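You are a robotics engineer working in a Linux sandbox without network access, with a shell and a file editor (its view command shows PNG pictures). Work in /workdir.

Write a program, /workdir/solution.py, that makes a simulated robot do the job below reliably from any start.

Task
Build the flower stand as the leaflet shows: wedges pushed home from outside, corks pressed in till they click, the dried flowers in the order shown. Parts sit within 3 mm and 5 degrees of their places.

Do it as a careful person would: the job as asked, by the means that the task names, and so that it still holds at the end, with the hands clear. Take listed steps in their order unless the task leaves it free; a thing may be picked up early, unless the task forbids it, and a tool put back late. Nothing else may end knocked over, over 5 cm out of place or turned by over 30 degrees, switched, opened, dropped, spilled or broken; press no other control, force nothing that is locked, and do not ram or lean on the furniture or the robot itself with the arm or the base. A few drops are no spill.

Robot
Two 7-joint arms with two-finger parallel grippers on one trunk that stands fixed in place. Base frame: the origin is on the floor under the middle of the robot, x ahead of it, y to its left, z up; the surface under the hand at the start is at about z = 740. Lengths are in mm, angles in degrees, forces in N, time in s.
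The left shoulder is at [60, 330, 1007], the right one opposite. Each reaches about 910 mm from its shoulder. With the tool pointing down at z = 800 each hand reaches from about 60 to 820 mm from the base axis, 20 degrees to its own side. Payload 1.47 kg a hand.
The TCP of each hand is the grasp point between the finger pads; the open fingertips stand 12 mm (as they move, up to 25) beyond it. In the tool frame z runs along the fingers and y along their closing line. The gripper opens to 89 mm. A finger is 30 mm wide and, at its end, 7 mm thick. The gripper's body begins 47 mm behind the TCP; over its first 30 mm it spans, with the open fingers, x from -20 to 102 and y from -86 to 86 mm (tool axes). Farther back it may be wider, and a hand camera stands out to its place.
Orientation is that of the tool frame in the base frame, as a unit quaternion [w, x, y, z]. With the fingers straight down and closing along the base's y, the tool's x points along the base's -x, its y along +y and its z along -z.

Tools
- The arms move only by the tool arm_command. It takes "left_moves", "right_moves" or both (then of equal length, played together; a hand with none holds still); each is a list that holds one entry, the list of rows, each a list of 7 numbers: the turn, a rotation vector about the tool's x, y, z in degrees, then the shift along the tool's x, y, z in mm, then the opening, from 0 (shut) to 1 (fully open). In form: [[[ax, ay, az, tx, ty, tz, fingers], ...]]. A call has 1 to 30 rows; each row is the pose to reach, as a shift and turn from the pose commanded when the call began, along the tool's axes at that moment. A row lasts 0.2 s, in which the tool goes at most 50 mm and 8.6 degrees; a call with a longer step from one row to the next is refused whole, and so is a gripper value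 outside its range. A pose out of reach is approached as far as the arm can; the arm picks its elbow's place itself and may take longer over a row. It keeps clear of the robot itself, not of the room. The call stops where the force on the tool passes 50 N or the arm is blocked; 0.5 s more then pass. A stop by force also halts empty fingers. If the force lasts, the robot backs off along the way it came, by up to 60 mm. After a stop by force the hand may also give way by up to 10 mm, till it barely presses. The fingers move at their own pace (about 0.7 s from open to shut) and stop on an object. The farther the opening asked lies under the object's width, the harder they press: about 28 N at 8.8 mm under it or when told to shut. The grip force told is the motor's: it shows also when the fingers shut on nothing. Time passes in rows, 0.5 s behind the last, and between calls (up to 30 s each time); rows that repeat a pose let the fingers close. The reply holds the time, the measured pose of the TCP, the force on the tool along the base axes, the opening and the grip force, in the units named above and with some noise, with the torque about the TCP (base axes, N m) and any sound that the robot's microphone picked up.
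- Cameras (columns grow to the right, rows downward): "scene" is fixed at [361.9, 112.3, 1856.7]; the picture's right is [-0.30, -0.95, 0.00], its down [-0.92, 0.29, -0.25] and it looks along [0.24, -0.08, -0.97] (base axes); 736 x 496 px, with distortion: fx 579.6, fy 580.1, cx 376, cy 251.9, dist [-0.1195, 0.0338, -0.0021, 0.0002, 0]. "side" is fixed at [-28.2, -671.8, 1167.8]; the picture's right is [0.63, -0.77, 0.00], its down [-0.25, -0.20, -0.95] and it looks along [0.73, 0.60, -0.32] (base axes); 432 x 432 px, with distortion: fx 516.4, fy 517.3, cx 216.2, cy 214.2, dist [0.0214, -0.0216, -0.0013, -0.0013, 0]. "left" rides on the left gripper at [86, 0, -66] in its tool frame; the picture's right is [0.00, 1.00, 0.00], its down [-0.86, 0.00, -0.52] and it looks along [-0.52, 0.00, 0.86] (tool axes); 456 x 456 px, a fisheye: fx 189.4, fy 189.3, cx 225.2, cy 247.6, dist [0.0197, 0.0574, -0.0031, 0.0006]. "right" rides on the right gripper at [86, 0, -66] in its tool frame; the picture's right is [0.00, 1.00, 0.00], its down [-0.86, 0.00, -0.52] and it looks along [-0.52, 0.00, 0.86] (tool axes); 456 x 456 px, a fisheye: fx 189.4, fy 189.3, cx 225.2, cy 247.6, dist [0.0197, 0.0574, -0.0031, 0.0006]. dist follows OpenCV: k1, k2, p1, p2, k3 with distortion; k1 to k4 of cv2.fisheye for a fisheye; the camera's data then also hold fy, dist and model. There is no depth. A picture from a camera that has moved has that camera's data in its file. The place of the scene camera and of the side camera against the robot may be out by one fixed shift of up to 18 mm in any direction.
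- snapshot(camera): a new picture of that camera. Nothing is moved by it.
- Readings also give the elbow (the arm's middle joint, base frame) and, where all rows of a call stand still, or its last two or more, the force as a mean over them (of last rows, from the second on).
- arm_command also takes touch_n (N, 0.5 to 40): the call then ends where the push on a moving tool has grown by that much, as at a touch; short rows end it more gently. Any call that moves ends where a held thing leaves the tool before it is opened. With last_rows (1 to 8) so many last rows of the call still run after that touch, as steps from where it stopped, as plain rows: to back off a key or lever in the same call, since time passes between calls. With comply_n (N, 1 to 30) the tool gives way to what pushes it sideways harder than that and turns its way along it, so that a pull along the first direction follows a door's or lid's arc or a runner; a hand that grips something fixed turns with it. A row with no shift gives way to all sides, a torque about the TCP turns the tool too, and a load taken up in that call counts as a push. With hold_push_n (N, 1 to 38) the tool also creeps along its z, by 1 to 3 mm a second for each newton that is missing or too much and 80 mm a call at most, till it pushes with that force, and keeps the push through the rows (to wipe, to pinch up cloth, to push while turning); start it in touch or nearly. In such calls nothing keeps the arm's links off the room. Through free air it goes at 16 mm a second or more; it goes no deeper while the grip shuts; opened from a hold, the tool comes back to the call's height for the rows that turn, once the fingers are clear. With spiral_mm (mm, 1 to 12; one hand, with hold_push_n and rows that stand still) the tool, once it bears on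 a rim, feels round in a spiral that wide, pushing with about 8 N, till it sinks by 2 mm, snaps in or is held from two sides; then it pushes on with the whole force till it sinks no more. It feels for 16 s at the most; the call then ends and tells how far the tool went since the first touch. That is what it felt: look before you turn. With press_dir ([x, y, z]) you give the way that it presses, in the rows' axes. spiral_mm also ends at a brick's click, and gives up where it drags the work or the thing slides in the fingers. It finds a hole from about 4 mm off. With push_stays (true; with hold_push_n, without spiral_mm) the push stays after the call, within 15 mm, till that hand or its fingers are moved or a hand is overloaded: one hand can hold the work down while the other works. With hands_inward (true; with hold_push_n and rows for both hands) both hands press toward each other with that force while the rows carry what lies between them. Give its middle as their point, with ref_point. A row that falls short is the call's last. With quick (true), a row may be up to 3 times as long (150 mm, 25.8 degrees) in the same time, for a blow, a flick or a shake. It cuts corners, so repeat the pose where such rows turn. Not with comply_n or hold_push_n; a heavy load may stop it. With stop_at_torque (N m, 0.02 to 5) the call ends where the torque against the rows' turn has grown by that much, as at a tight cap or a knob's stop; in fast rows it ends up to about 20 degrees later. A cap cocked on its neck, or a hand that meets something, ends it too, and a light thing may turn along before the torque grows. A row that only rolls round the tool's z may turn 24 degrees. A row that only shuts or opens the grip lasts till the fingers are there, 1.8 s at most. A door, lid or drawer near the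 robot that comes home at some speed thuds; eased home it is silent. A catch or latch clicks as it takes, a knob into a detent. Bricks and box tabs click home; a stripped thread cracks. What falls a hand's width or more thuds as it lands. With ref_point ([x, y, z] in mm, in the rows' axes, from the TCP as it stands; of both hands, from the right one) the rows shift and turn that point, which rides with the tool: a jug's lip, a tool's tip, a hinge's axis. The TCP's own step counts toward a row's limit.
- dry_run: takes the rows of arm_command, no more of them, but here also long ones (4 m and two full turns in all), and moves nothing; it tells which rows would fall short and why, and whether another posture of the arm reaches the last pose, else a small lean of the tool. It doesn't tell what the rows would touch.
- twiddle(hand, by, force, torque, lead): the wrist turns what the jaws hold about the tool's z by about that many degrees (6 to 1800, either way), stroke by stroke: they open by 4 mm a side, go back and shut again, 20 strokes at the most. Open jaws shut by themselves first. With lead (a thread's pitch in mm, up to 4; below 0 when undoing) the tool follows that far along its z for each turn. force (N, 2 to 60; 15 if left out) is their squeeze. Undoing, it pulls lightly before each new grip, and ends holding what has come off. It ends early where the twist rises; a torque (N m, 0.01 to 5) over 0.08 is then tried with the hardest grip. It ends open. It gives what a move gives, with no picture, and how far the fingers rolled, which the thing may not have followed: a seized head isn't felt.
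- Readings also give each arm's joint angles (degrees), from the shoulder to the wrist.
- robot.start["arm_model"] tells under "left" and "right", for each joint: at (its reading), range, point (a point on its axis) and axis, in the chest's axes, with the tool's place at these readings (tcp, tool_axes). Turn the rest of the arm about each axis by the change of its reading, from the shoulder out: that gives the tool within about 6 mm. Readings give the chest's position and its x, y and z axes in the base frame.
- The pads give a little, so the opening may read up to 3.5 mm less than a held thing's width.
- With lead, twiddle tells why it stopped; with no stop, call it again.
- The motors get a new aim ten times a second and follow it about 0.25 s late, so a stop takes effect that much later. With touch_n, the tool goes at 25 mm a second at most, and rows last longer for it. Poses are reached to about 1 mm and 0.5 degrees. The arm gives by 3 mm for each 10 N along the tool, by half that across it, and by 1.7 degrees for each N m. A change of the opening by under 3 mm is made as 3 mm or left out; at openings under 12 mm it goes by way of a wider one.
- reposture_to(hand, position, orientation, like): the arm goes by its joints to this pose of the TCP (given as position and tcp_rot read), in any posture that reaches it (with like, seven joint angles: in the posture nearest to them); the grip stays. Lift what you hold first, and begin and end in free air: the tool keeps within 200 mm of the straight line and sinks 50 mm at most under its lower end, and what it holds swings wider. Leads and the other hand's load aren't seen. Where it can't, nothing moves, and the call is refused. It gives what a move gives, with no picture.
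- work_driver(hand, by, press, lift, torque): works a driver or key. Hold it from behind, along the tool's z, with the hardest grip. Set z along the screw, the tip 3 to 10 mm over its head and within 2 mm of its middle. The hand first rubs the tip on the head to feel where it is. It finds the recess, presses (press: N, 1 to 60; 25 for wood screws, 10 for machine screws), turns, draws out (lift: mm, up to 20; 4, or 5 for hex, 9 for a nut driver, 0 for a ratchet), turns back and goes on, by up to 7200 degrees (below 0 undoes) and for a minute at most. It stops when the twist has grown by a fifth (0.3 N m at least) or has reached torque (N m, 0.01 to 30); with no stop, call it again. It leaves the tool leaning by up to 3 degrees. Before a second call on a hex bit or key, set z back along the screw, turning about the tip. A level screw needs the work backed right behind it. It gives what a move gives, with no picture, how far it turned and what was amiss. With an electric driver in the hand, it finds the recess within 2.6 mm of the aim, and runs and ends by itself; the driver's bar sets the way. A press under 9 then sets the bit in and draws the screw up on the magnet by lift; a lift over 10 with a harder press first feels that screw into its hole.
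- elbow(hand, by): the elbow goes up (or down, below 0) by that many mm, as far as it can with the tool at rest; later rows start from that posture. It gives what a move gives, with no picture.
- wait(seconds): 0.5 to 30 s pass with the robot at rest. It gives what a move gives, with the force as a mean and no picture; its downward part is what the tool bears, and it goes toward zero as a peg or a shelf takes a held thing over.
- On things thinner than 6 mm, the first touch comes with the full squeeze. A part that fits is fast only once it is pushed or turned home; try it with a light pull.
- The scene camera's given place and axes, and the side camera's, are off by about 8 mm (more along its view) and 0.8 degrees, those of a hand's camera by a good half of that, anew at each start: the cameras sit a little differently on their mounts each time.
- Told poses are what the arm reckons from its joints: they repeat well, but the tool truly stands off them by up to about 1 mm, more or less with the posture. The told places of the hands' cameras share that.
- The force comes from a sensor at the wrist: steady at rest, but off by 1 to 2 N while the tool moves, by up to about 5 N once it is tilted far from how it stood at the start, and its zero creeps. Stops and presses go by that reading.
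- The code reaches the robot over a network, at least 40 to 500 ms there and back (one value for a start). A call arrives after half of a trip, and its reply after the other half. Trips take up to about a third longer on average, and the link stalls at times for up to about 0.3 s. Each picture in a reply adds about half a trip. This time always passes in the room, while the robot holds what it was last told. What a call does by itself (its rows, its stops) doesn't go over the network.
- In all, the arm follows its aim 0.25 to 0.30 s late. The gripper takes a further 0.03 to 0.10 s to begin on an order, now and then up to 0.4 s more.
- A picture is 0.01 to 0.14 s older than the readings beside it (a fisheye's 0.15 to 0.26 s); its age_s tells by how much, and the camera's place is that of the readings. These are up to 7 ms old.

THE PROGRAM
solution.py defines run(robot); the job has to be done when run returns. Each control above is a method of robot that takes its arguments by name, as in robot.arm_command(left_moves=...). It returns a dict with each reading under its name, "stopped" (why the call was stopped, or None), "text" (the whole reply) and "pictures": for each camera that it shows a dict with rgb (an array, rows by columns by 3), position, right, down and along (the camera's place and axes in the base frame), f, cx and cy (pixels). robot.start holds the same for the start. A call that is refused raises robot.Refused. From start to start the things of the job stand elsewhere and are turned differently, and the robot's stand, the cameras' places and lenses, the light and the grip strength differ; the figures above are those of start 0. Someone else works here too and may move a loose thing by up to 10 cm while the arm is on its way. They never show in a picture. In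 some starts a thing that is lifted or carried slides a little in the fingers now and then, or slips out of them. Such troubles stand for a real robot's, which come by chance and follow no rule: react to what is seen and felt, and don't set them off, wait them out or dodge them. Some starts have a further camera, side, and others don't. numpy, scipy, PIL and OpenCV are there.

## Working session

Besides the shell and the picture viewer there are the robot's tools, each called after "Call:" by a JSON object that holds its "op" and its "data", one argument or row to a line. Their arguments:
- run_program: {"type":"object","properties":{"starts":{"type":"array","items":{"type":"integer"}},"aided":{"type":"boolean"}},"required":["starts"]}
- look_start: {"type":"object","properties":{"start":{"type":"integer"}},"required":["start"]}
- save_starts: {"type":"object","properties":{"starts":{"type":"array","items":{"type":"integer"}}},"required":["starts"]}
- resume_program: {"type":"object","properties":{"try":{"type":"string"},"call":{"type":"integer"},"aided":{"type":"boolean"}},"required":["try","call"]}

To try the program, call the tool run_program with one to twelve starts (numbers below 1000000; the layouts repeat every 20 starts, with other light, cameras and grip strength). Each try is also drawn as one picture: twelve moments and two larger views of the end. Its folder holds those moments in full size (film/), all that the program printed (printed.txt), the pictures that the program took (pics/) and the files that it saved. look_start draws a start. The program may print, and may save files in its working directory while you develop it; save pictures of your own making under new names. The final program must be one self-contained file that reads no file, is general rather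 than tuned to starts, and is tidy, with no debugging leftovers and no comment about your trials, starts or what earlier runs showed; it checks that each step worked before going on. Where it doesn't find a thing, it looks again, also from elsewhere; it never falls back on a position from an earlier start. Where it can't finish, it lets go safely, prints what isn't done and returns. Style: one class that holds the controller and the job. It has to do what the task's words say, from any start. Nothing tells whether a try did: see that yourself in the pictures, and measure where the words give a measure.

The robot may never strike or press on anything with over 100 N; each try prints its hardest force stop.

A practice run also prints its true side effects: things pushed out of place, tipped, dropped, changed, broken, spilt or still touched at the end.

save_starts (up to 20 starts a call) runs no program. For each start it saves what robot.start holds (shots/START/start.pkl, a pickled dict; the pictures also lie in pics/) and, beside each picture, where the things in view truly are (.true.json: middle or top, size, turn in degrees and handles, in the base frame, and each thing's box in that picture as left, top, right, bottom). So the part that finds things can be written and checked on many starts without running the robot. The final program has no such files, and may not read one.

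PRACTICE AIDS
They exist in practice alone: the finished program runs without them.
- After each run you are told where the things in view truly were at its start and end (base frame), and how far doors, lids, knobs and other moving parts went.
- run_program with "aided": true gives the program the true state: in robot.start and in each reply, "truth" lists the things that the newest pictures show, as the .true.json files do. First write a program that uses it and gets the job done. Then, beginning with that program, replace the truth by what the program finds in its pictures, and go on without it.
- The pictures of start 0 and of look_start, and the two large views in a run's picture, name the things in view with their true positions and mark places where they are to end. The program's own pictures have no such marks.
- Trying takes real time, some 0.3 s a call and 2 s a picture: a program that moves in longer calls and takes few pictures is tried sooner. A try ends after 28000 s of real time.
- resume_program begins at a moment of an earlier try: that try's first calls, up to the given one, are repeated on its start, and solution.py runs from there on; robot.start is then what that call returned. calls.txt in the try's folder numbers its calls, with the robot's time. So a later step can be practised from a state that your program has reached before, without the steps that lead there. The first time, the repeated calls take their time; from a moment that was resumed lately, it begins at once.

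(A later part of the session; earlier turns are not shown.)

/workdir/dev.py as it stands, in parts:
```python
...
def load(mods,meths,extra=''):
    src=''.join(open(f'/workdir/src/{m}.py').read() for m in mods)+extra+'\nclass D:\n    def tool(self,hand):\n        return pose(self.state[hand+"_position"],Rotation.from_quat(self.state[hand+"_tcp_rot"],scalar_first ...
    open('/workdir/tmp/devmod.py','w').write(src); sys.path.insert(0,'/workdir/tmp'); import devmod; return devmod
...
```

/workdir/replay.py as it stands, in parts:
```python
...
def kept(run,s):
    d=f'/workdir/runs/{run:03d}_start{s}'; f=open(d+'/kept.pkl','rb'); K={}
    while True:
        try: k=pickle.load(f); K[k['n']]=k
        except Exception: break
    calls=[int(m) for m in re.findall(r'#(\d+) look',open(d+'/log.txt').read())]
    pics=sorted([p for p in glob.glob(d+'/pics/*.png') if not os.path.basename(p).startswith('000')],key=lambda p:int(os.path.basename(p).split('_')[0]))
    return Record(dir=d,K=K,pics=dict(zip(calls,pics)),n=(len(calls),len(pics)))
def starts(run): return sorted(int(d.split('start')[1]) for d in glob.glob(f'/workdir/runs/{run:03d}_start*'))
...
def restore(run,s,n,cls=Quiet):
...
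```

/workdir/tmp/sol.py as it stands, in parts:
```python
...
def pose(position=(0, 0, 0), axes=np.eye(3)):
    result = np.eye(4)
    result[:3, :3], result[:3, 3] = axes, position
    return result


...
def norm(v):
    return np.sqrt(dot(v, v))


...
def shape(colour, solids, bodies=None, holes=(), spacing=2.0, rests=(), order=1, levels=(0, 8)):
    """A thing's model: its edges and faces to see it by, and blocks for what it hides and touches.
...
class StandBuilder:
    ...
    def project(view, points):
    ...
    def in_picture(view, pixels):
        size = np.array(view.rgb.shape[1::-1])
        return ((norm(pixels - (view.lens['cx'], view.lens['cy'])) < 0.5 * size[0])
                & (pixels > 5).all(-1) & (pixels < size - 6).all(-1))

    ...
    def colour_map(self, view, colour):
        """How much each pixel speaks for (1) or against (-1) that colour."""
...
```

```bash
cd /workdir; grep -n -i -B12 -A10 "pull" exp_phys.py | cut -c1-170 | head -120; grep -i -h "pull\|pinch" runs/007_start*/log.txt | cut -c1-200 | head -40
```

```text
68-    import pickle,traceback
69-    e=E(robot); e.known=set(robot.start)|{'stopped','text','truth'}; e.truth={}
70-    for t in flat(robot.start['truth']):
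71-        e.truth.setdefault(t['name'],[])
72-        if not any(o['centre']==t['centre'] for o in e.truth[t['name']]): e.truth[t['name']].append(t)
73-    try: job(e)
74-    except Exception: e.log(traceback.format_exc())
75-    e.log(e.times)
76-    pickle.dump(e.shots,open('shots.pkl','wb'))
77-
78-def push(e,h,tag,fs,**kw):
79-    for f in fs: e.go(h,e.aim[h],tag+' push%d'%f,hold_push_n=f,still=4,**kw)
80:def pull(e,h,by=8):
81:    a=e.tool(h); e.go(h,moved(a,[0,0,by]),'pull',n=2,still=2); e.go(h,a,'back',n=2,still=1)
82-def job(e):
83-    (jobA if norm(np.array(STARTS)-e.state['left_position']).min()<1 else jobB)(e)
84-def jobA(e):
85-    h='left'
86-    e.jump('right',tool_pose([380,-330,1080],180-40))
87-    for k,near in enumerate([(601,281),(739,157)]):
88-        S=e.T('stepped post',near); P=e.P(); zb=S[2,3]-54
89-        pick,place=e.pair(h,[down(S,0,0,zb+80,a,16) for a in (90,-90)],[down(P,104*(1-2*k),18,746+80,a,16) for a in (-90,)])
90-        e.open[h]=.45; e.over(h,pick); e.go(h,pick,'post at'); e.grip(h,0); e.over(h,place,950)
91-        e.go(h,moved(place,[0,0,20])); e.look(h); d=e.T('stepped post',place[:2,3])[:3,3]-place[:3,3]; d[2]=0
92-        if norm(d)<4: place=moved(place,-d)
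93-        e.go(h,moved(place,[0,0,-2]),'post touch',touch_n=5,n=5)
94-        if e.tool(h)[2,3]-place[2,3]>4: e.go(h,e.aim[h],'spiral',hold_push_n=6,spiral_mm=3,still=1)
95-        if k==0:
96-            a=e.tool(h); goal=pose([525,-85,a[2,3]])@turn(Z,96)@pose(axes=a[:3,:3]); e.go(h,goal,'drag',n=14,still=2)
97:        else: push(e,h,'post',(10,)); pull(e,h); push(e,h,'post',(30,)); pull(e,h)
98-        e.grip(h,40); e.by(h,[0,0,100]); e.show('stepped post',h)
99-    for name,z in (('dark rail',782),('pale rail',820)):
100-        S=e.T(name); P=e.P()
101-        pick,place=e.pair(h,[down(S,0,0,757.5,a,48) for a in (0,180)],[down(P,0,18,z+1.5,a,48) for a in (0,180)])
102-        e.open[h]=.72; e.over(h,pick); e.go(h,pick,'rail at'); e.grip(h,0); e.over(h,place,930)
103-        e.go(h,moved(place,[0,0,858-z]),'hover'); e.show(name,h); d=e.T(name)[:3,3]-place[:3,3]; d[2]=0
104-        if norm(d)<4: place=moved(place,-d)
105-        e.go(h,moved(place,[0,0,-3]),'touch',touch_n=6,n=8)
106-        for _ in range(2):
107-            if e.tool(h)[2,3]-place[2,3]>4: e.go(h,e.aim[h],'spiral',hold_push_n=10,spiral_mm=3,still=1)
108:        push(e,h,name,(20,)); pull(e,h,6)
109-        e.grip(h,64); e.by(h,[0,0,100]); e.show(name,h)
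110-    e.over(h,tool_pose([380,330,1080],180+40),1080)
111-    h='right'
112-    for k,near in enumerate([(500,-188),(457,-296)]):
113-        S=e.T('wedge',near); P=e.P(); zb=S[2,3]-10; s=1-2*k
114-        W=P@shift(s*107,18,0)@turn(Z,180*k); opts=[(down(S,23,0,zb+9.5,a,6),down(W,23,0,830+9.5,a,6)) for a in (0,180)]
115-        pick,place=min(opts,key=lambda o:e.postures(h,o)[1].sum()); out=W[:3,0]
116-        e.open[h]=.25; e.over(h,pick,930); e.go(h,pick,'wedge at'); e.grip(h,0); e.over(h,moved(place,out*28),930)
117-        e.go(h,moved(place,out*28+Z*1),'wedge hover'); e.show('wedge',h); d=carry(inverse(W),e.T('wedge',place[:2,3])[:3,3])
118-        if abs(d[1])<4: e.by(h,-W[:3,1]*d[1])
--
138-    name='billy button stem'; S=pose(e.T(name)[:3,3])
139-    pick=down(S,0,0,835,180,3,-55)@shift(z=9); place=down(H,0,0,835,180,3,-55)@shift(z=9)
140-    e.over(h,pick@shift(z=-50),980); e.go(h,pick@shift(z=-50)); e.look(h); e.go(h,pick,'stem at'); e.grip(h,0); e.look(h)
141-    e.by(h,[0,0,115]); e.show(name,h); e.go(h,moved(place,[0,0,115]),'hover'); e.show(name,h); e.go(h,moved(place,[0,0,42]),'down',touch_n=2,n=8); e.show(name,h)
142-    e.grip(h,30); e.go(h,e.aim[h]@shift(z=-60)); e.show(name,h)
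143-    P=e.P(); S=e.T('slate sign')
144-    pick,place=min([(down(S,0,0,764,a,4),down(P,0,-38,770,a,4)) for a in (0,180)],key=lambda o:e.postures(h,o)[1].sum())
145-    e.open[h]=.25; e.over(h,pick,980); e.go(h,pick,'sign at'); e.grip(h,0); e.over(h,place,940)
146-    e.go(h,moved(place,[0,0,12]),'hover'); e.show('slate sign',h); d=e.T('slate sign')[:3,3]-place[:3,3]; d[2]=0
147-    if norm(d)<4: place=moved(place,-d)
148-    e.go(h,moved(place,[0,0,-8]),'touch',touch_n=4,n=5)
149-    if e.tool(h)[2,3]-place[2,3]>4: e.go(h,e.aim[h],'spiral',hold_push_n=6,spiral_mm=3,still=1)
150:    push(e,h,'sign',(10,20)); pull(e,h,4)
151-    e.grip(h,22); e.by(h,[0,0,80]); e.show('slate sign',h)
152-STARTS=[[364.9, 142.0, 1133.0], [366.4, 138.1, 1110.5], [372.5, 119.4, 1070.9]]
 25 pull           t46 l p [530.3 125.2 858.6] err [-1.4  0.6  0.3] [-0.2  0.  -0. ] F [0.3, -0.1, -0.4] w 16.0 28.0  
 28 pull           t51 l p [529.8 125.9 853. ] err [-4.3  1.3 -3. ] [ 0.2 -0.8  0.1] F [0.4, 0.0, -0.2] w 16.0 27.7  
 44 pull           t96 l p [520.6  19.  810.2] err [-4.4  0.5 -1.5] [-0.5 -0.2 -0.5] F [0.7, 0.1, -0.7] w 48.1 28.1  
 60 pull           t135 l p [518.1  21.7 846.6] err [-3.5  2.8 -3.5] [-0.4 -0.2  0. ] F [0.9, -0.5, 0.7] w 48.1 27.6  
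 83 pinch at       t168 r p [517.8 -96.8 866.9] err [-0.1 -0.2  0.4] [ 0.1 -0.1 -0.2] F [0.3, 0.4, -0.2] w 61.9 0.0  
 84 pinch36        t169 r p [517.8 -96.7 867. ] err [-0.1 -0.1  0.5] [ 0.1 -0.1 -0.2] F [0.3, 0.6, 0.2] w 35.9 0.2  
 85 pinch30        t170 r p [517.9 -96.  867. ] err [-0.   0.6  0.5] [ 0.2 -0.1 -0.2] F [0.2, 2.0, 0.7] w 30.4 0.0  
 86 pinch0         t175 r p [518.  -95.6 866.9] err [0.1 1.  0.4] [ 0.3 -0.1 -0.3] F [0.4, 2.3, 2.6] w 30.0 28.0  
107 pinch at       t202 r p [524.  114.  865.9] err [-0.  -0.3 -0.6] [ 0.1  0.1 -0.1] F [0.0, 0.1, 0.4] w 61.9 0.0  
108 pinch36        t203 r p [524.  114.  866.1] err [-0.  -0.3 -0.4] [ 0.1  0.1 -0.1] F [0.0, -0.1, 0.3] w 35.9 0.3  
109 pinch30        t204 r p [524.1 113.8 866.1] err [ 0.1 -0.5 -0.4] [0.1 0.1 0.1] F [0.0, -0.4, 0.4] w 30.0 0.1  
110 pinch0         t205 r p [524.1 113.6 866.3] err [ 0.1 -0.7 -0.2] [-0.2  0.2 -0.1] F [1.4, -1.3, 0.4] w 16.4 27.8  
 68 pull           t98 r p [578.7  82.4 792.7] err [-3.2 -2.7 -3.6] [-0.3 -0.4 -0.1] F [0.2, -0.3, -0.5] w 4.1 26.0  
 24 pull           t43 l p [530.6 123.6 857.7] err [-1.   0.7 -0.9] [-0.1 -0.1 -0. ] F [-0.2, -0.7, -0.1] w 16.1 27.8  
 27 pull           t48 l p [529.4 124.6 854.7] err [-4.7  1.7 -1.5] [ 0.1 -0.8  0.1] F [-0.2, -0.1, -0.4] w 16.1 28.2  
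 43 pull           t91 l p [526.2  23.3 809.9] err [-3.1  1.7 -2. ] [-0.2 -0.2 -0.5] F [0.9, -0.1, -0.4] w 48.1 28.0  
 58 pull           t114 l p [527.6  22.5 821.1] err [-1.1  1.  -1. ] [-0.2 -0.1  0.1] F [-0.1, 0.4, -0.3] w 0.0 22.8  
 81 pinch at       t151 r p [526.  -94.4 866.4] err [ 0.  -0.1 -0.1] [ 0.1 -0.2 -0.1] F [0.3, -0.2, 0.1] w 62.1 0.1  
 82 pinch36        t152 r p [525.9 -94.4 866.6] err [-0.1 -0.1  0.1] [ 0.2 -0.2 -0.1] F [0.3, -0.3, 0.4] w 36.1 0.4  
 83 pinch30        t153 r p [526.2 -94.3 867.6] err [ 0.2 -0.   1.1] [ 0.1 -0.1 -0.1] F [0.0, -0.4, 2.5] w 30.8 1.8  
 84 pinch0         t159 r p [526.4 -95.1 868.1] err [ 0.4 -0.8  1.6] [-0.3 -0.1 -0.1] F [-0.2, -1.5, 3.5] w 29.7 28.3  
105 pinch at       t189 r p [529.7 137.6 865.8] err [-0.3 -0.1 -0.7] [ 0.1 -0.1 -0.2] F [-0.1, 0.1, 0.2] w 62.1 0.1  
106 pinch36        t191 r p [529.7 137.5 865.9] err [-0.3 -0.2 -0.6] [ 0.1 -0.1 -0.2] F [0.1, 0.1, 0.3] w 36.1 0.6  
107 pinch30        t192 r p [529.7 137.4 865.9] err [-0.3 -0.3 -0.6] [ 0.1 -0.1 -0.2] F [0.1, -0.2, 0.3] w 29.9 0.1  
108 pinch0         t198 r p [529.8 137.5 866. ] err [-0.2 -0.2 -0.5] [ 0.2 -0.1 -0.1] F [0.1, 0.0, 0.5] w 29.9 27.9  
 26 pull           t58 l p [533.5 125.4 858.8] err [-1.   0.5  0.7] [-0.1  0.  -0. ] F [0.0, 0.2, -0.4] w 16.0 27.5  
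 29 pull           t63 l p [532.3 126.1 852.5] err [-4.9  1.3 -3.4] [ 0.1 -0.8  0. ] F [-0.2, 0.2, -0.4] w 16.0 28.1  
 44 pull           t88 l p [527.1  23.9 811.9] err [-2.7  2.2 -0.4] [-0.   0.  -0.2] F [0.2, 0.0, -0.5] w 48.0 28.0  
 59 pull           t112 l p [527.7  23.1 848.1] err [-1.7  1.9 -2.2] [ 0.2 -0.  -0. ] F [-0.3, -0.1, -0.5] w 48.0 27.8  
 82 pinch at       t147 r p [526.5 -93.7 866.6] err [-0.5 -0.4  0.1] [ 0.2 -0.2 -0.3] F [-0.3, -0.1, 0.0] w 62.0 0.0  
 83 pinch36        t148 r p [526.4 -93.5 866.6] err [-0.6 -0.2  0.1] [ 0.2 -0.2  0.1] F [-0.1, 0.4, -0.3] w 35.9 0.1  
 84 pinch30        t149 r p [526.6 -93.  866.9] err [-0.4  0.3  0.4] [-0.1  0.2  0.1] F [0.1, 1.0, 0.5] w 30.4 0.6  
 85 pinch0         t155 r p [526.5 -92.6 866.9] err [-0.5  0.7  0.4] [0.1 0.2 0.1] F [-0.3, 1.7, -0.4] w 29.6 28.1  
106 pinch at       t184 r p [532.2 117.1 866. ] err [ 0.2 -0.2 -0.5] [-0.  -0.1 -0.1] F [-0.4, 0.2, -0.1] w 62.0 0.0  
107 pinch36        t186 r p [531.8 117.  866.3] err [-0.2 -0.3 -0.2] [-0.  -0.1 -0.1] F [-0.2, 0.1, -0.1] w 35.9 0.1  
108 pinch30        t187 r p [531.9 116.9 866.3] err [-0.1 -0.4 -0.2] [-0.  -0.1 -0.1] F [-0.2, -0.4, -0.1] w 30.0 0.5  
109 pinch0         t188 r p [532.1 116.6 866.5] err [ 0.1 -0.7 -0. ] [-0.2  0.  -0.1] F [0.5, -1.1, 0.7] w 16.4 27.7  
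 69 pull           t116 r p [572.9  84.1 792.6] err [-2.4 -1.5 -3.9] [-0.4 -0.2  0. ] F [0.5, 0.5, 0.4] w 3.9 25.7  
 69 pull           t123 r p [573.4  83.4 793.1] err [-2.7 -2.2 -3.2] [-0.4 -0.3 -0.1] F [0.1, -0.1, -0.2] w 4.0 26.2  
```

```bash
cd /workdir; W=330 ./lg.py 8 31 0 58 q | grep "search tube\|survey" | cut -c1-1500; W=200 ./lg.py 8 31 335 440 q | grep -v "slid\|sight"; python3 - <<'E'
import json,glob
import numpy as np
for l in range(20):
    T={}
    for f in glob.glob(f'/workdir/shots/{l}/pics/*.true.json'):
        d=json.load(open(f)); d=d['things'] if isinstance(d,dict) and 'things' in d else d
        for t in d: T[(t['name'],tuple(t['centre']))]=t
    P=np.array([k[1] for k in T if any(w in k[0] for w in('tube','cork','wedge','stem','sign','post','rail','plinth'))])
    print(l,P.min(0),P.max(0),[(k[0],k[1]) for k in T if not any(w in k[0] for w in('tube','cork','wedge','stem','sign','post','rail','plinth','tray','leaflet'))][:3])
E
```

```text
 search tube 1506 641 [566.9 -586. 771.3] fill 0.95 edges 0.29 True
 search tube 865 496 [578.1 -584.8 776.2] fill 0.96 edges 0.37 False
 search tube 369 135 [691.4 -50.4 752.5] fill 0.91 edges 0.77 True
 search tube 234 126 [597.5 -292.6 794.] fill 0.92 edges 0.60 True
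 search tube 153 75 [576.8 -351.7 786.] fill 0.86 edges 0.54 True
 search tube 78 28 [564.8 -584.8 777.6] fill 0.96 edges 0.40 False
 survey plinth (672.8 58.2 750.8) y-161 t0L ERR[-0.2 0.2 -0.2 y-0 t0] | pale rail (601.1 371.4 761.0) y7 t0L ERR[0.1 0.4 0.0 y0 t0] | dark rail (590.3 455.7 760.9) y7 t0L ERR[0.3 0.7 -0.1 y0 t0] | rail tray (601.0 371.3 752.3) y7 t0L | parts tray (600.2 -220.0 763.3) y-0 t0L | post (718.1 205.5 794.0) y59 t0L ERR[0.1 -0.5 0.0 y1 
337 k34 search tube 858 649 [518.3 -653.8 766.] fill 0.98 edges 0.29 False
 search tube 209 101 [515.2 -666. 760.5] fill 0.97 edges 0.30 True
 search tube 108 82 [515.4 -666.7 760.5] fill 0.97 edges 0.30 True
 search tube 26 16 [359.1 -584.6 932.5] fill -7.18 edges 0.00 False
 search tube 10 6 [657.9 -733. 771.3] fill 0.66 edges 0.23 True
 inspect tube (515.4 -666.7 760.5) y-180 t90L ERR[-61.6 -314.7 -25.5 y0 t90]
 PLAN tube right seat 1 cost 3.9 grasp 10 [515. -667. 761.]
347 k35 confirm tube edges 0.33 fill 0.73 moved 5.0
 confirm tube (510.3 -665.6 760.5) y86 t90L ERR[-66.7 -313.6 -25.5 y0 t90]
 SETBACK the tube is not where it was
367 k36 search tube 1261 805 [508.5 -648.1 760.5] fill 0.98 edges 0.25 True
 search tube 456 243 [508.7 -642.2 760.5] fill 0.99 edges 0.23 True
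 search tube 213 129 [654.9 -727.7 760.5] fill 0.67 edges 0.31 True
 search tube 84 73 [508.8 -642.4 760.5] fill 0.98 edges 0.23 True
 search tube 11 11 [641. -643.8 818.8] fill 0.40 edges 0.13 False
 inspect tube (508.5 -648.1 760.5) y178 t90L ERR[-68.5 -296.1 -25.5 y0 t90]
 PLAN tube right seat 1 cost 5.1 grasp 10 [509. -648. 761.]
377 k37 confirm tube edges 0.28 fill 0.54 moved 1.3
 confirm tube (507.3 -649.2 760.5) y-87 t90L ERR[-69.7 -297.2 -25.5 y0 t90]
382 SETBACK the fingers missed the tube
397 k38 search tube 1299 741 [514.8 -673.5 764.1] fill 0.96 edges 0.33 False
 search tube 558 337 [515.6 -651.1 760.4] fill 0.99 edges 0.18 True
 search tube 221 131 [521.9 -676.4 771.3] fill 0.96 edges 0.19 True
 search tube 90 56 [672.8 -699.9 760.5] fill 0.90 edges 0.21 True
 search tube 34 14 [520.6 -652.4 752.5] fill 0.99 edges 0.13 True
 inspect tube (514.8 -673.5 764.1) y108 t91 ERR[-62.2 -321.5 -21.9 y0 t91]
 PLAN tube left seat 1 cost 7.8 grasp 17 [691. -51. 752.]
409 k39 confirm tube edges 0.74 fill 0.82 moved 0.7
 confirm tube (691.3 -51.3 752.4) y-91 t90L ERR[0.3 -0.3 -0.6 y0 t-0]
430 lowered tube left 0.7
 check tube 0.32/0.69
 PLAN tube right seat 2 cost 2.5 grasp 2 [598. -293. 794.]
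438 k43 confirm tube edges 0.31 fill 0.69 moved 0.3
 confirm tube (597.6 -292.8 794.0) y45 t0L ERR[-0.4 -0.8 -0.0 y0 t0]
0 [ 457. -444.  750.] [779. 417. 830.] []
1 [ 458. -409.  748.] [701. 451. 830.] []
2 [ 505. -455.  750.] [752. 370. 830.] []
3 [ 453. -489.  745.] [701. 312. 830.] []
4 [ 452. -298.  751.] [735. 481. 830.] []
5 [ 500. -409.  743.] [747. 462. 830.] []
6 [ 455. -403.  751.] [743. 405. 830.] []
7 [ 461. -286.  748.] [813. 490. 830.] []
8 [ 461. -358.  743.] [744. 458. 830.] []
9 [ 455. -405.  743.] [723. 404. 830.] []
10 [ 522. -352.  750.] [791. 444. 830.] []
11 [ 455. -352.  751.] [718. 455. 830.] []
12 [ 446. -552.  743.] [752. 287. 830.] []
13 [ 456. -547.  750.] [739. 314. 830.] []
14 [ 459. -354.  748.] [702. 470. 830.] []
15 [ 457. -353.  743.] [714. 501. 830.] []
16 [ 456. -454.  747.] [743. 384. 830.] []
17 [ 540. -397.  748.] [857. 425. 830.] []
18 [ 454. -453.  751.] [811. 395. 830.] []
19 [ 451. -293.  743.] [744. 434. 830.] []
```

```bash
cd /workdir; cat > tmp/a.py <<'E'
import cv2,numpy as np,glob
ims=[]
for l in range(20):
    im=cv2.imread(glob.glob(f'/workdir/shots/{l}/pics/*scene.png')[0]); im=cv2.resize(im,None,fx=.5,fy=.5,interpolation=cv2.INTER_AREA)[:248,:368]
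    o=np.zeros((250,370,3),np.uint8); o[:im.shape[0],:im.shape[1]]=im; cv2.putText(o,str(l),(4,16),0,.5,(255,255,255),1); ims.append(o)
cv2.imwrite('/workdir/tmp/o.png',np.vstack([np.hstack(ims[i:i+4]) for i in range(0,20,4)]))
E
./py tmp/a.py
```

```text
(no output)
```

View /workdir/tmp/o.png

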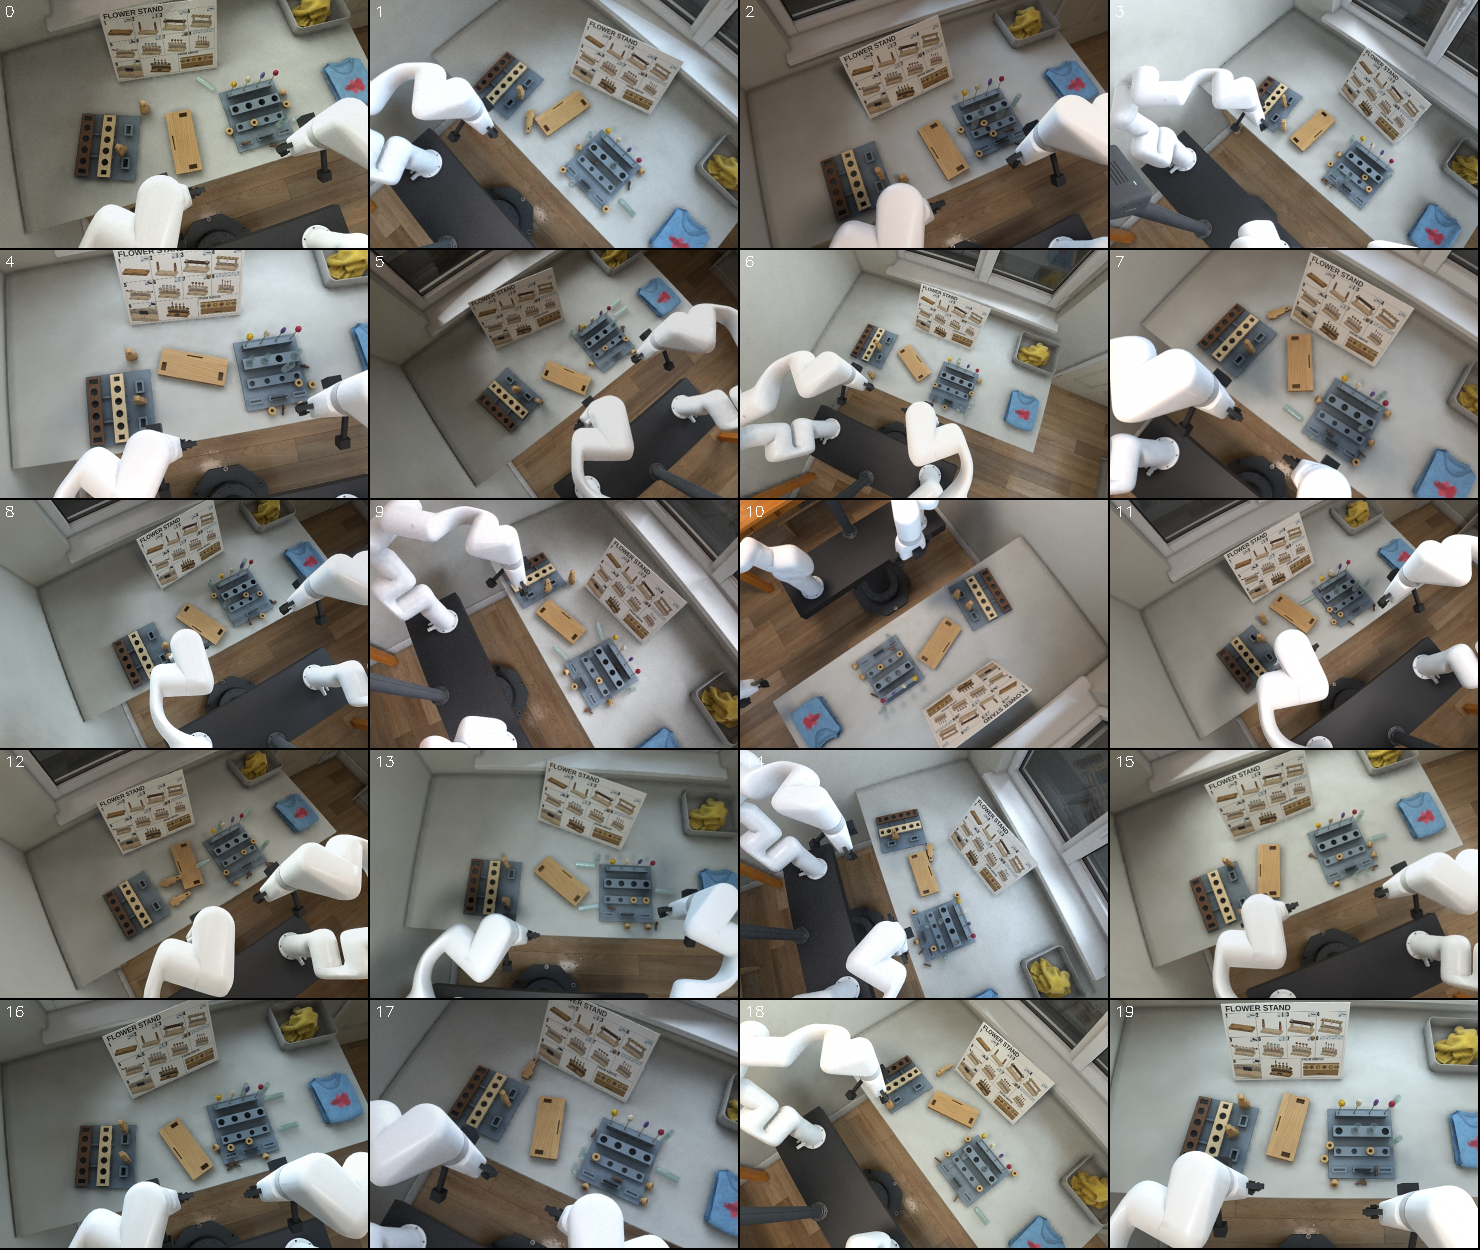

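```bash
cd /workdir; cat > tmp/a.py <<'E'
from replay import *
for s in starts(8):
    b,V,k=restore(8,s,1); G=[];Sh=[]
    tubes={tuple(t['centre']):t for v in V for t in v.truth if t['name']=='glass tube'}
    for v in V:
        m=b.colour_map(v,'glass')
        for c in tubes:
            if norm(np.array(c)-v.pose[:3,3])<450:
                p=b.project(v,np.array(c,float))
                if b.in_picture(v,p):
                    x,y=p.astype(int); T=v.tints[y-3:y+4,x-3:x+4][m[y-3:y+4,x-3:x+4]>0]; G+=list(T)
        P=np.stack(np.meshgrid(np.arange(450,720,6.),np.arange(-850,-620,6.),770),-1).reshape(-1,3); p=b.project(v,P); p=p[b.in_picture(v,p)].astype(int)
        T=v.tints[p[:,1],p[:,0]]; Sh+=list(T[m[p[:,1],p[:,0]]>0])
    G=np.array(G);Sh=np.array(Sh).reshape(-1,3)
    print(s,len(G),np.percentile(G[:,0],[1,5,50,95]),len(Sh),np.percentile(Sh[:,0],[5,50,80,95]) if len(Sh) else '')
E
./py tmp/a.py
```

```text
Traceback (most recent call last):
  File "/workdir/tmp/a.py", line 6, in <module>
    m=b.colour_map(v,'glass')
  File "/workdir/tmp/sol.py", line 819, in colour_map
    smooth = cv2.GaussianBlur(view.rgb, (0, 0), 0.7) / self.whites[view.hand]
                                                       ~~~~~~~~~~~^^^^^^^^^^^
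KeyError: 'right'
```

```bash
cd /workdir; W=190 ./lg.py 8 39 273 530 q | grep -v "slid\|sight\|^ *check"; grep -h gone runs/008_start*/log.txt
```

```text
281 k27 confirm wedge edges 0.60 fill 0.63 moved 0.4
 confirm wedge (451.1 -166.2 743.0) y-69 t90L ERR[0.1 -0.2 0.0 y0 t0]
288 SETBACK the fingers missed the wedge
310 k28 search wedge 111 78 [455.5 -164.6 744.1] fill 0.80 edges 0.54 False
 inspect wedge (455.5 -164.6 744.1) y-71 t94 ERR[0.5 -0.6 1.1 y0 t4]
 way out wedge 3891 [2.9] []
 PLAN wedge right seat None cost 35.0 grasp 68 loose [456. -165. 744.] park [438. -219. 740.]
317 k29 confirm wedge edges 0.57 fill 0.65 moved 0.3
 confirm wedge (455.2 -164.6 744.1) y-71 t94 ERR[0.2 -0.6 1.1 y0 t4]
324 SETBACK the fingers missed the wedge
340 k30 search wedge 109 77 [455. -166.4 744.] fill 0.83 edges 0.63 False
 inspect wedge (455.0 -166.4 744.0) y-43 t91 ERR[1.0 -0.4 1.0 y0 t1]
 way out wedge 3813 [2.9] []
 PLAN wedge left seat None cost 49.6 grasp 68 loose [455. -166. 744.] park [681. 162. 744.]
362 k31 confirm wedge edges 0.62 fill 0.57 moved 0.4
 confirm wedge (454.8 -166.0 744.1) y-44 t91 ERR[0.8 -0.0 1.1 y0 t1]
391 k32 gone parts tray -0.25511862520608125
 search wedge 137 54 [692.7 157.2 743.] fill 0.70 edges 0.64 True
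 inspect parts tray LOST | wedge (692.7 157.2 743.0) y139 t90L ERR[-0.3 0.2 0.0 y0 t0]
419 k33 search parts tray 317 317 [577.2 -149.6 763.5] fill 0.83 edges 0.10 True
 inspect parts tray LOST
 PLAN wedge left seat None cost 25.7 grasp 52 [693. 157. 743.] park [441. -252. 740.]
424 k34 confirm wedge edges 0.73 fill 0.72 moved 0.1
 confirm wedge (692.8 157.2 743.0) y139 t90L ERR[-0.2 0.2 0.0 y0 t0]
468 k35 search wedge 41 37 [442.2 -256.8 749.9] fill 0.47 edges 0.60 True
 inspect parts tray LOST | wedge (442.2 -256.8 749.9) y101 t0L ERR[0.2 0.2 -0.1 y-0 t0]
 PLAN wedge left seat 1 cost 3.9 grasp 2 [442. -257. 750.]
472 k36 confirm wedge edges 0.57 fill 0.54 moved 0.3
 confirm wedge (442.5 -256.7 749.9) y101 t0L ERR[0.5 0.3 -0.1 y-0 t0]
 wedge out 16.6 0
504 pinched 29.9
 PLAN tube left seat 2 cost 2.1 grasp 10 [635. -143. 794.]
514 k42 confirm tube edges 0.28 fill 0.44 moved 5.0
 confirm tube (639.4 -141.0 794.0) y120 t0L ERR[-0.6 0.0 0.0 y0 t0]
 gone lavender -0.487688490574074
 SETBACK the tube is not where it was
  88.3 gone wedge -0.33465767687818576
 177.5 gone wedge -0.29333574141819474
 743.4 gone parts tray -0.5060769444519765
 743.4 gone sign -0.31767183374877234
 390.7 gone parts tray -0.25511862520608125
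 514.2 gone lavender -0.487688490574074
```

```bash
cd /workdir; sed -i 's/b,V,k=restore(8,s,1); G=/b,V,k=restore(8,s,1); b.whites=kept(8,s).K[2]["whites"]; G=/' tmp/a.py; ./py tmp/a.py; W=190 ./lg.py 8 39 273 290 ;  W=190 ./lg.py 8 39 312 325;  W=190 ./lg.py 8 39 355 372; W=190 ./lg.py 8 32 526 542; W=190 ./lg.py 8 25 195 300 | grep -v "search\|slid"
```

```text
22 897 [-0.21 -0.18 -0.14 -0.09] 1529 [-0.69 -0.57 -0.46 -0.17]
24 890 [-0.21 -0.21 -0.18 -0.1 ] 815 [-0.55 -0.5  -0.48 -0.  ]
25 775 [-0.22 -0.22 -0.11 -0.06] 718 [-0.56 -0.48 -0.45 -0.43]
26 978 [-0.18 -0.15 -0.1  -0.06] 2211 [-0.61 -0.51 -0.45 -0.3 ]
28 833 [-0.13 -0.12 -0.09 -0.02] 191 [-0.53 -0.51 -0.48 -0.46]
30 912 [-0.24 -0.22 -0.12 -0.06] 375 [-0.56 -0.46 -0.44 -0.04]
31 972 [-0.19 -0.19 -0.14 -0.03] 1126 [-0.52 -0.47 -0.45 -0.44]
32 767 [-0.14 -0.13 -0.1  -0.05] 1235 [-0.57 -0.48 -0.37  0.02]
33 775 [-0.14 -0.14 -0.09  0.01] 1464 [-0.7  -0.51 -0.46 -0.22]
37 742 [-0.14 -0.13 -0.1  -0.03] 457 [-0.54 -0.48 -0.45 -0.44]
39 1014 [-0.23 -0.21 -0.13 -0.06] 381 [-0.57 -0.49 -0.46  0.07]
120 881 [-0.2  -0.18 -0.13 -0.07] 463 [-0.62 -0.54 -0.51 -0.5 ]
281 #123 r r9 [433. -185.7 825.7] l0 w 22.0
#124Lr  k27 confirm wedge edges 0.60 fill 0.63 moved 0.4
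 confirm wedge (451.1 -166.2 743.0) y-69 t90L ERR[0.1 -0.2 0.0 y0 t0]
285 #125 r r12 t3 [434.1 -186.1 766.5] l0 w 22.0
286 #126 r r1 [434.2 -186.1 766.6] l0 w 0.0
288 #127 r r7 [434.7 -186.6 826.2] l0 w 22.0
 SETBACK the fingers missed the wedge
317 #135 r r14 [437.5 -180.8 826.4] l0 w 22.0
#136Lr  k29 confirm wedge edges 0.57 fill 0.65 moved 0.3
 confirm wedge (455.2 -164.6 744.1) y-71 t94 ERR[0.2 -0.6 1.1 y0 t4]
321 #137 r r13 t3 [437.7 -180.4 766.9] l0 w 22.0
322 #138 r r1 [437.7 -180.5 767.] l0 w 0.0
324 #139 r r7 [437.7 -180. 827.8] l0 w 22.0
 SETBACK the fingers missed the wedge
358 #149 l r17 [542.1 121.8 985.7] l1 w 43.5
362 #150 l r17 [438.3 -165.5 826.2] l0 w 43.5
#151Ll  k31 confirm wedge edges 0.62 fill 0.57 moved 0.4
 confirm wedge (454.8 -166.0 744.1) y-44 t91 ERR[0.8 -0.0 1.1 y0 t1]
365 #152 l r14 t3 [437.6 -165. 765.4] l0 w 43.5
367 #153 l r1 [437.8 -164.9 765.8] l0 w 9.3
368 #154 l r5 [438. -164.4 811.1] l0 w 9.3
369 #155 l r1 [438.2 -164.1 836.1] l0 w 9.3
372 #156 l repost [699.5 142.5 840.2] l0 w 9.3
534 #225 r r24 [441.4 -506.9 827.] l12 w 16.0
#226Lr  k43 confirm wedge edges 0.58 fill 0.63 moved 0.6
 confirm wedge (446.2 -489.2 743.1) y61 t90L ERR[0.2 -0.2 0.1 y0 t0]
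537 #227 r r13 t3 [443.8 -518.6 768.7] l12 w 16.0
538 #228 r r1 [444.6 -517.7 769.1] l12 w 0.0
540 #229 r r7 [444.2 -505.6 828.] l12 w 16.0
 SETBACK the fingers missed the wedge
196 #93 r r1 [735.6 -229.2 974.1] l25 w 46.3
200 #94 r repost [589.2 -364.4 976.8] l1 w 46.3
202 #95 r r8 [588.8 -365.4 825.9] l1 w 46.3
#96Lr  k19 confirm wedge edges 0.71 fill 0.73 moved 0.7
 confirm wedge (592.6 -358.7 744.3) y-21 t90 ERR[1.6 0.3 1.3 y0 t-0]
206 #97 r r13 t3 [589.5 -365.2 766.9] l0 w 46.3
207 #98 r r1 [589.7 -365.2 767.2] l0 w 37.9
209 #99 r r5 [589.7 -365.4 811.9] l0 w 37.9
210 #100 r r3 [589.2 -365.2 862.4] l0 w 37.9
213 #101 r repost [423.5 22.7 934.7] l82 w 0.0 stopped (right hand): the held thing left the tool; the commanded pose is now the measured one thud
 SETBACK the wedge slipped out of the fingers
216 #102 r repost [259.8 -479.8 1079.6] l0 w 0.0 thud, thud
221 #103 l r23 [4.347e+02 6.000e-01 8.250e+02] l0 w 59.5
#104Ll 222 #105 l r1 [4.350e+02 8.000e-01 8.502e+02] l0 w 59.5
225 #106 l repost [449. 14.9 853.5] l25 w 59.5
226 #107 l r3 [448.4 14.5 828.] l25 w 59.5
#108Ll 231 #109 l r18 [454.6 34.9 825.6] l0 w 59.5
#110Ll  k20 inspect wedge LOST
 way out wedge 3377 [inf 12.1 3.5] ['billy button', 'bunny tail']
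 way out bunny tail 6 [4.1] []
 PLAN bunny tail left seat None cost 27.2 grasp 0 [704. -189. 886.] park [466. 456. 749.]
235 #111 l r6 [453.9 35.7 950.8] l0 w 15.6
240 #112 l repost [629.2 -189.7 975.3] l89 w 15.6
242 #113 l r7 [628. -190.8 852.] l89 w 15.6
#114Ll  k21 confirm bunny tail edges 0.61 fill 0.72 moved 0.7
 confirm bunny tail (702.8 -190.6 826.0) y-180 t2 ERR[1.8 -0.6 -0.0 y0 t1]
246 #115 l r14 t3 [688.3 -190.5 849.6] l88 w 15.6
247 #116 l r1 [688.4 -190.3 849.7] l88 w 2.4
248 #117 l r5 [689.3 -190.7 894.8] l88 w 2.4
250 #118 l r6 [688.9 -190.2 1019.4] l88 w 2.4
 SETBACK it found no way there; nothing moved
 PLAN bunny tail left seat None cost 21.0 grasp 6 [705. -189. 1056.] park [645. 142. 749.]
255 #119 l repost [713. 69.2 923.7] l5 w 2.4
257 #120 l r7 [713.3 69.6 798.1] l5 w 2.4
259 #121 l r6 t3 [713.4 69.6 768.2] l5 w 2.4
261 #122 l r7 [709.3 73. 828.5] l5 w 16.1
265 #123 l r15 [697.9 47.5 951.2] l13 w 16.1
268 #124 l r14 [673. 17.6 954.9] l25 w 16.1
#125Ll 274 #126 l r22 [696.9 75.4 939.2] l10 w 16.1
279 #127 l r22 [727. 111.1 955.3] l25 w 16.1
#128Ll 280 #129 l r5 [727. 111.4 955.2] l25 w 16.1
 inspect bunny tail (699.9 87.8 746.1) y-6 t86 ERR[0.9 -0.2 0.1 y0 t-1] | wedge LOST
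 way out wedge 3485 [4.9] []
 PLAN wedge right seat None cost 28.5 grasp 68 loose [748. -159. 750.] park [436. -437. 740.]
290 #131 r r26 [764.7 -170. 827.6] l6 w 22.1
#132Lr  k23 confirm wedge edges 0.68 fill 0.70 moved 1.4
 confirm wedge (746.8 -159.8 750.0) y139 t0L ERR[-0.2 0.2 0.0 y1 t0]
293 #133 r r13 t3 [768.3 -166.4 766.9] l6 w 22.1
295 #134 r r1 [768.2 -165.5 766.9] l6 w 0.0
297 #135 r r7 [762.2 -167.4 827.6] l6 w 22.1
 SETBACK the fingers missed the wedge
```

```bash
cd /workdir; cat > tmp/moves.py <<'E'
"""which things moved without being handled"""
from replay import *
run=int(sys.argv[1])
for s in [int(a) for a in sys.argv[2:]] or starts(run):
    K=kept(run,s).K; last={}; out=[]
    for n,k in K.items():
        for v in k['views']:
            for t in v['truth']:
                if any(w in t['name'] for w in ('tray','leaflet','shirt','bin','stem','sign')):
                    c=np.array(t['centre']); o=last.get(t['name'])
                    if o and (norm(c-o[0])>2.5): out.append('%s %s k%d-%d t%.0f'%(t['name'][:10],(c-o[0]).astype(int).tolist(),o[1],n,k['state']['time']))
                    last[t['name']]=(c,n)
    print(s,'; '.join(out))
E
./py tmp/moves.py 8
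```

```text
22 
24 
25 bunny tail [-2, 278, -80] k21-22 t280; slate sign [-3, -1, 0] k23-24 t330; billy butt [-3, 0, 0] k23-24 t330; billy butt [-5, 1, 0] k24-24 t330; slate sign [-4, -2, 0] k27-28 t430; lavender s [-3, 3, 0] k27-28 t430; billy butt [-6, 2, 0] k27-28 t430; globe amar [-4, 2, 0] k27-28 t430; billy butt [5, -4, 0] k35-35 t507
26 globe amar [-49, 480, -74] k26-27 t308; lavender s [-108, -199, -85] k30-31 t383
28 
30 
31 
32 slate sign [3, -2, 0] k45-46 t602; lavender s [3, 3, 0] k45-46 t602; billy butt [2, 2, 0] k45-46 t602; globe amar [3, 2, 0] k45-46 t602; bunny tail [3, 1, 0] k45-46 t602
33 
37 
39 slate sign [5, 1, 0] k29-30 t340; lavender s [3, 1, 0] k29-30 t340; billy butt [3, 1, 0] k29-30 t340; globe amar [3, 1, 0] k29-30 t340; bunny tail [3, 1, 0] k29-30 t340
120 slate sign [3, -26, 0] k52-53 t578; lavender s [4, -21, 0] k52-53 t578; billy butt [-2, -20, 0] k52-53 t578; globe amar [6, -21, 0] k52-53 t578; bunny tail [2, -21, 0] k52-53 t578
```

```bash
cd /workdir; W=190 ./lg.py 8 26 240 490 q | grep -v "slid\|sight\|^ *check\|search\|^ *confirm"; echo; W=190 ./lg.py 8 25 297 640 q | grep -v "slid\|sight\|^ *check\|search\|^ *confirm"
```

```text
247 pinched 29.9
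 way out wedge 3583 [inf inf 16.2 16.3 16.2 16.2 16.3 16.2 16.2 16.2 16.2 16.3 16.3] ['lavender', 'globe amaranth']
 way out globe amaranth 6 [2.7] []
 PLAN globe amaranth right seat None cost 20.7 grasp 3 [702. -353. 879.] park [708. 167. 749.]
259 k26 confirm globe amaranth edges 0.53 fill 0.81 moved 0.3
 inspect globe amaranth (549.2 70.8 743.2) y-3 t84 ERR[-102.8 -57.2 -2.8 y0 t-2]
 way out globe amaranth 6 [inf] []
 PLAN globe amaranth left seat 0 cost inf grasp 0 [604. 93. 750.]
 SETBACK no way was found to move the globe amaranth
 inspect globe amaranth (554.4 59.8 745.2) y30 t85 ERR[-97.6 -68.2 -0.8 y0 t-1]
 way out globe amaranth 6 [inf] []
 PLAN globe amaranth left seat 0 cost inf grasp 0 [604. 93. 750.]
 SETBACK no way was found to move the globe amaranth
 inspect globe amaranth (652.5 129.8 747.7) y-162 t85L ERR[0.5 1.8 1.7 y0 t-1]
 way out wedge 3579 [inf 14.9 13.8 15.9 10.9 11.7 12.3 17.6 13.1 14.9 11.3 11.9] ['lavender']
 way out lavender 6 [4.5] []
 PLAN lavender right seat None cost 28.7 grasp 2 [703. -297. 890.] park [557. -569. 749.]
347 k30 confirm lavender edges 0.54 fill 0.82 moved 0.4
 inspect lavender (593.2 -497.1 743.9) y53 t88 ERR[-0.8 -2.1 -1.1 y0 t-0]
 way out wedge 3436 [18.5 17.2 17.2 17.9 16.1 16.7 18.5 16.6 17.2 16.3 16.3 16.] []
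 PLAN wedge right seat None cost 40.4 grasp 68 loose [666. -320. 755.] park [444. -101. 740.]
400 k32 confirm wedge edges 0.49 fill 0.69 moved 1.2
 inspect wedge (439.1 -100.5 750.8) y-34 t0 ERR[0.1 -0.5 0.8 y0 t0]
 PLAN wedge right seat 0 cost 4.1 grasp 6 [439. -100. 751.]
444 k34 confirm wedge edges 0.74 fill 0.68 moved 0.3
 wedge out 17.6 0
486 pinched 29.9

297 SETBACK the fingers missed the wedge
 inspect wedge (741.2 -155.2 750.0) y129 t0L ERR[0.2 1.8 0.0 y-1 t0] | wedge LOST
 way out wedge 3573 [15.2 4.4] ['billy button']
 way out billy button 6 [6.5] []
 PLAN billy button left seat None cost 25.6 grasp 0 [704. -133. 879.] park [537. 191. 749.]
352 k25 confirm billy button edges 0.10 fill 0.28 moved 0.1
 SETBACK the billy button is not where it was
 inspect billy button (691.4 -132.2 819.3) y55 t2 ERR[-1.6 1.8 0.3 y0 t-1] | wedge LOST
 way out wedge 3501 [8.] []
 PLAN wedge right seat None cost 29.8 grasp 68 loose [741. -155. 750.] park [445. -6. 740.]
390 k27 confirm wedge edges 0.56 fill 0.75 moved 1.9
 inspect wedge (444.3 2.0 750.0) y-24 t0L ERR[0.3 2.0 -0.0 y-1 t0] | wedge LOST
 PLAN wedge left seat 0 cost 4.2 grasp 2 [444. 2. 750.]
440 k29 confirm wedge edges 0.69 fill 0.64 moved 3.3
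 wedge out 20.0 0
 SETBACK the wedge is not in its seat
 inspect wedge (667.1 -74.3 743.0) y106 t90L ERR[1.1 -0.3 0.0 y0 t0] | wedge LOST
 inspect wedge (667.5 -72.5 743.0) y105 t90L ERR[1.5 1.5 0.0 y0 t0] | wedge LOST
 way out wedge 3729 [4.7] []
 PLAN wedge left seat None cost 34.7 grasp 68 loose [667. -73. 743.] park [435. -209. 740.]
528 k36 confirm wedge edges 0.69 fill 0.76 moved 0.8
 inspect wedge (436.9 -217.4 750.0) y94 t0L ERR[0.9 -0.4 0.0 y0 t0] | wedge LOST
 PLAN wedge right seat 0 cost 5.0 grasp 4 [437. -217. 750.]
573 k38 confirm wedge edges 0.73 fill 0.67 moved 1.1
 wedge out 18.2 0
611 pinched 29.5
```

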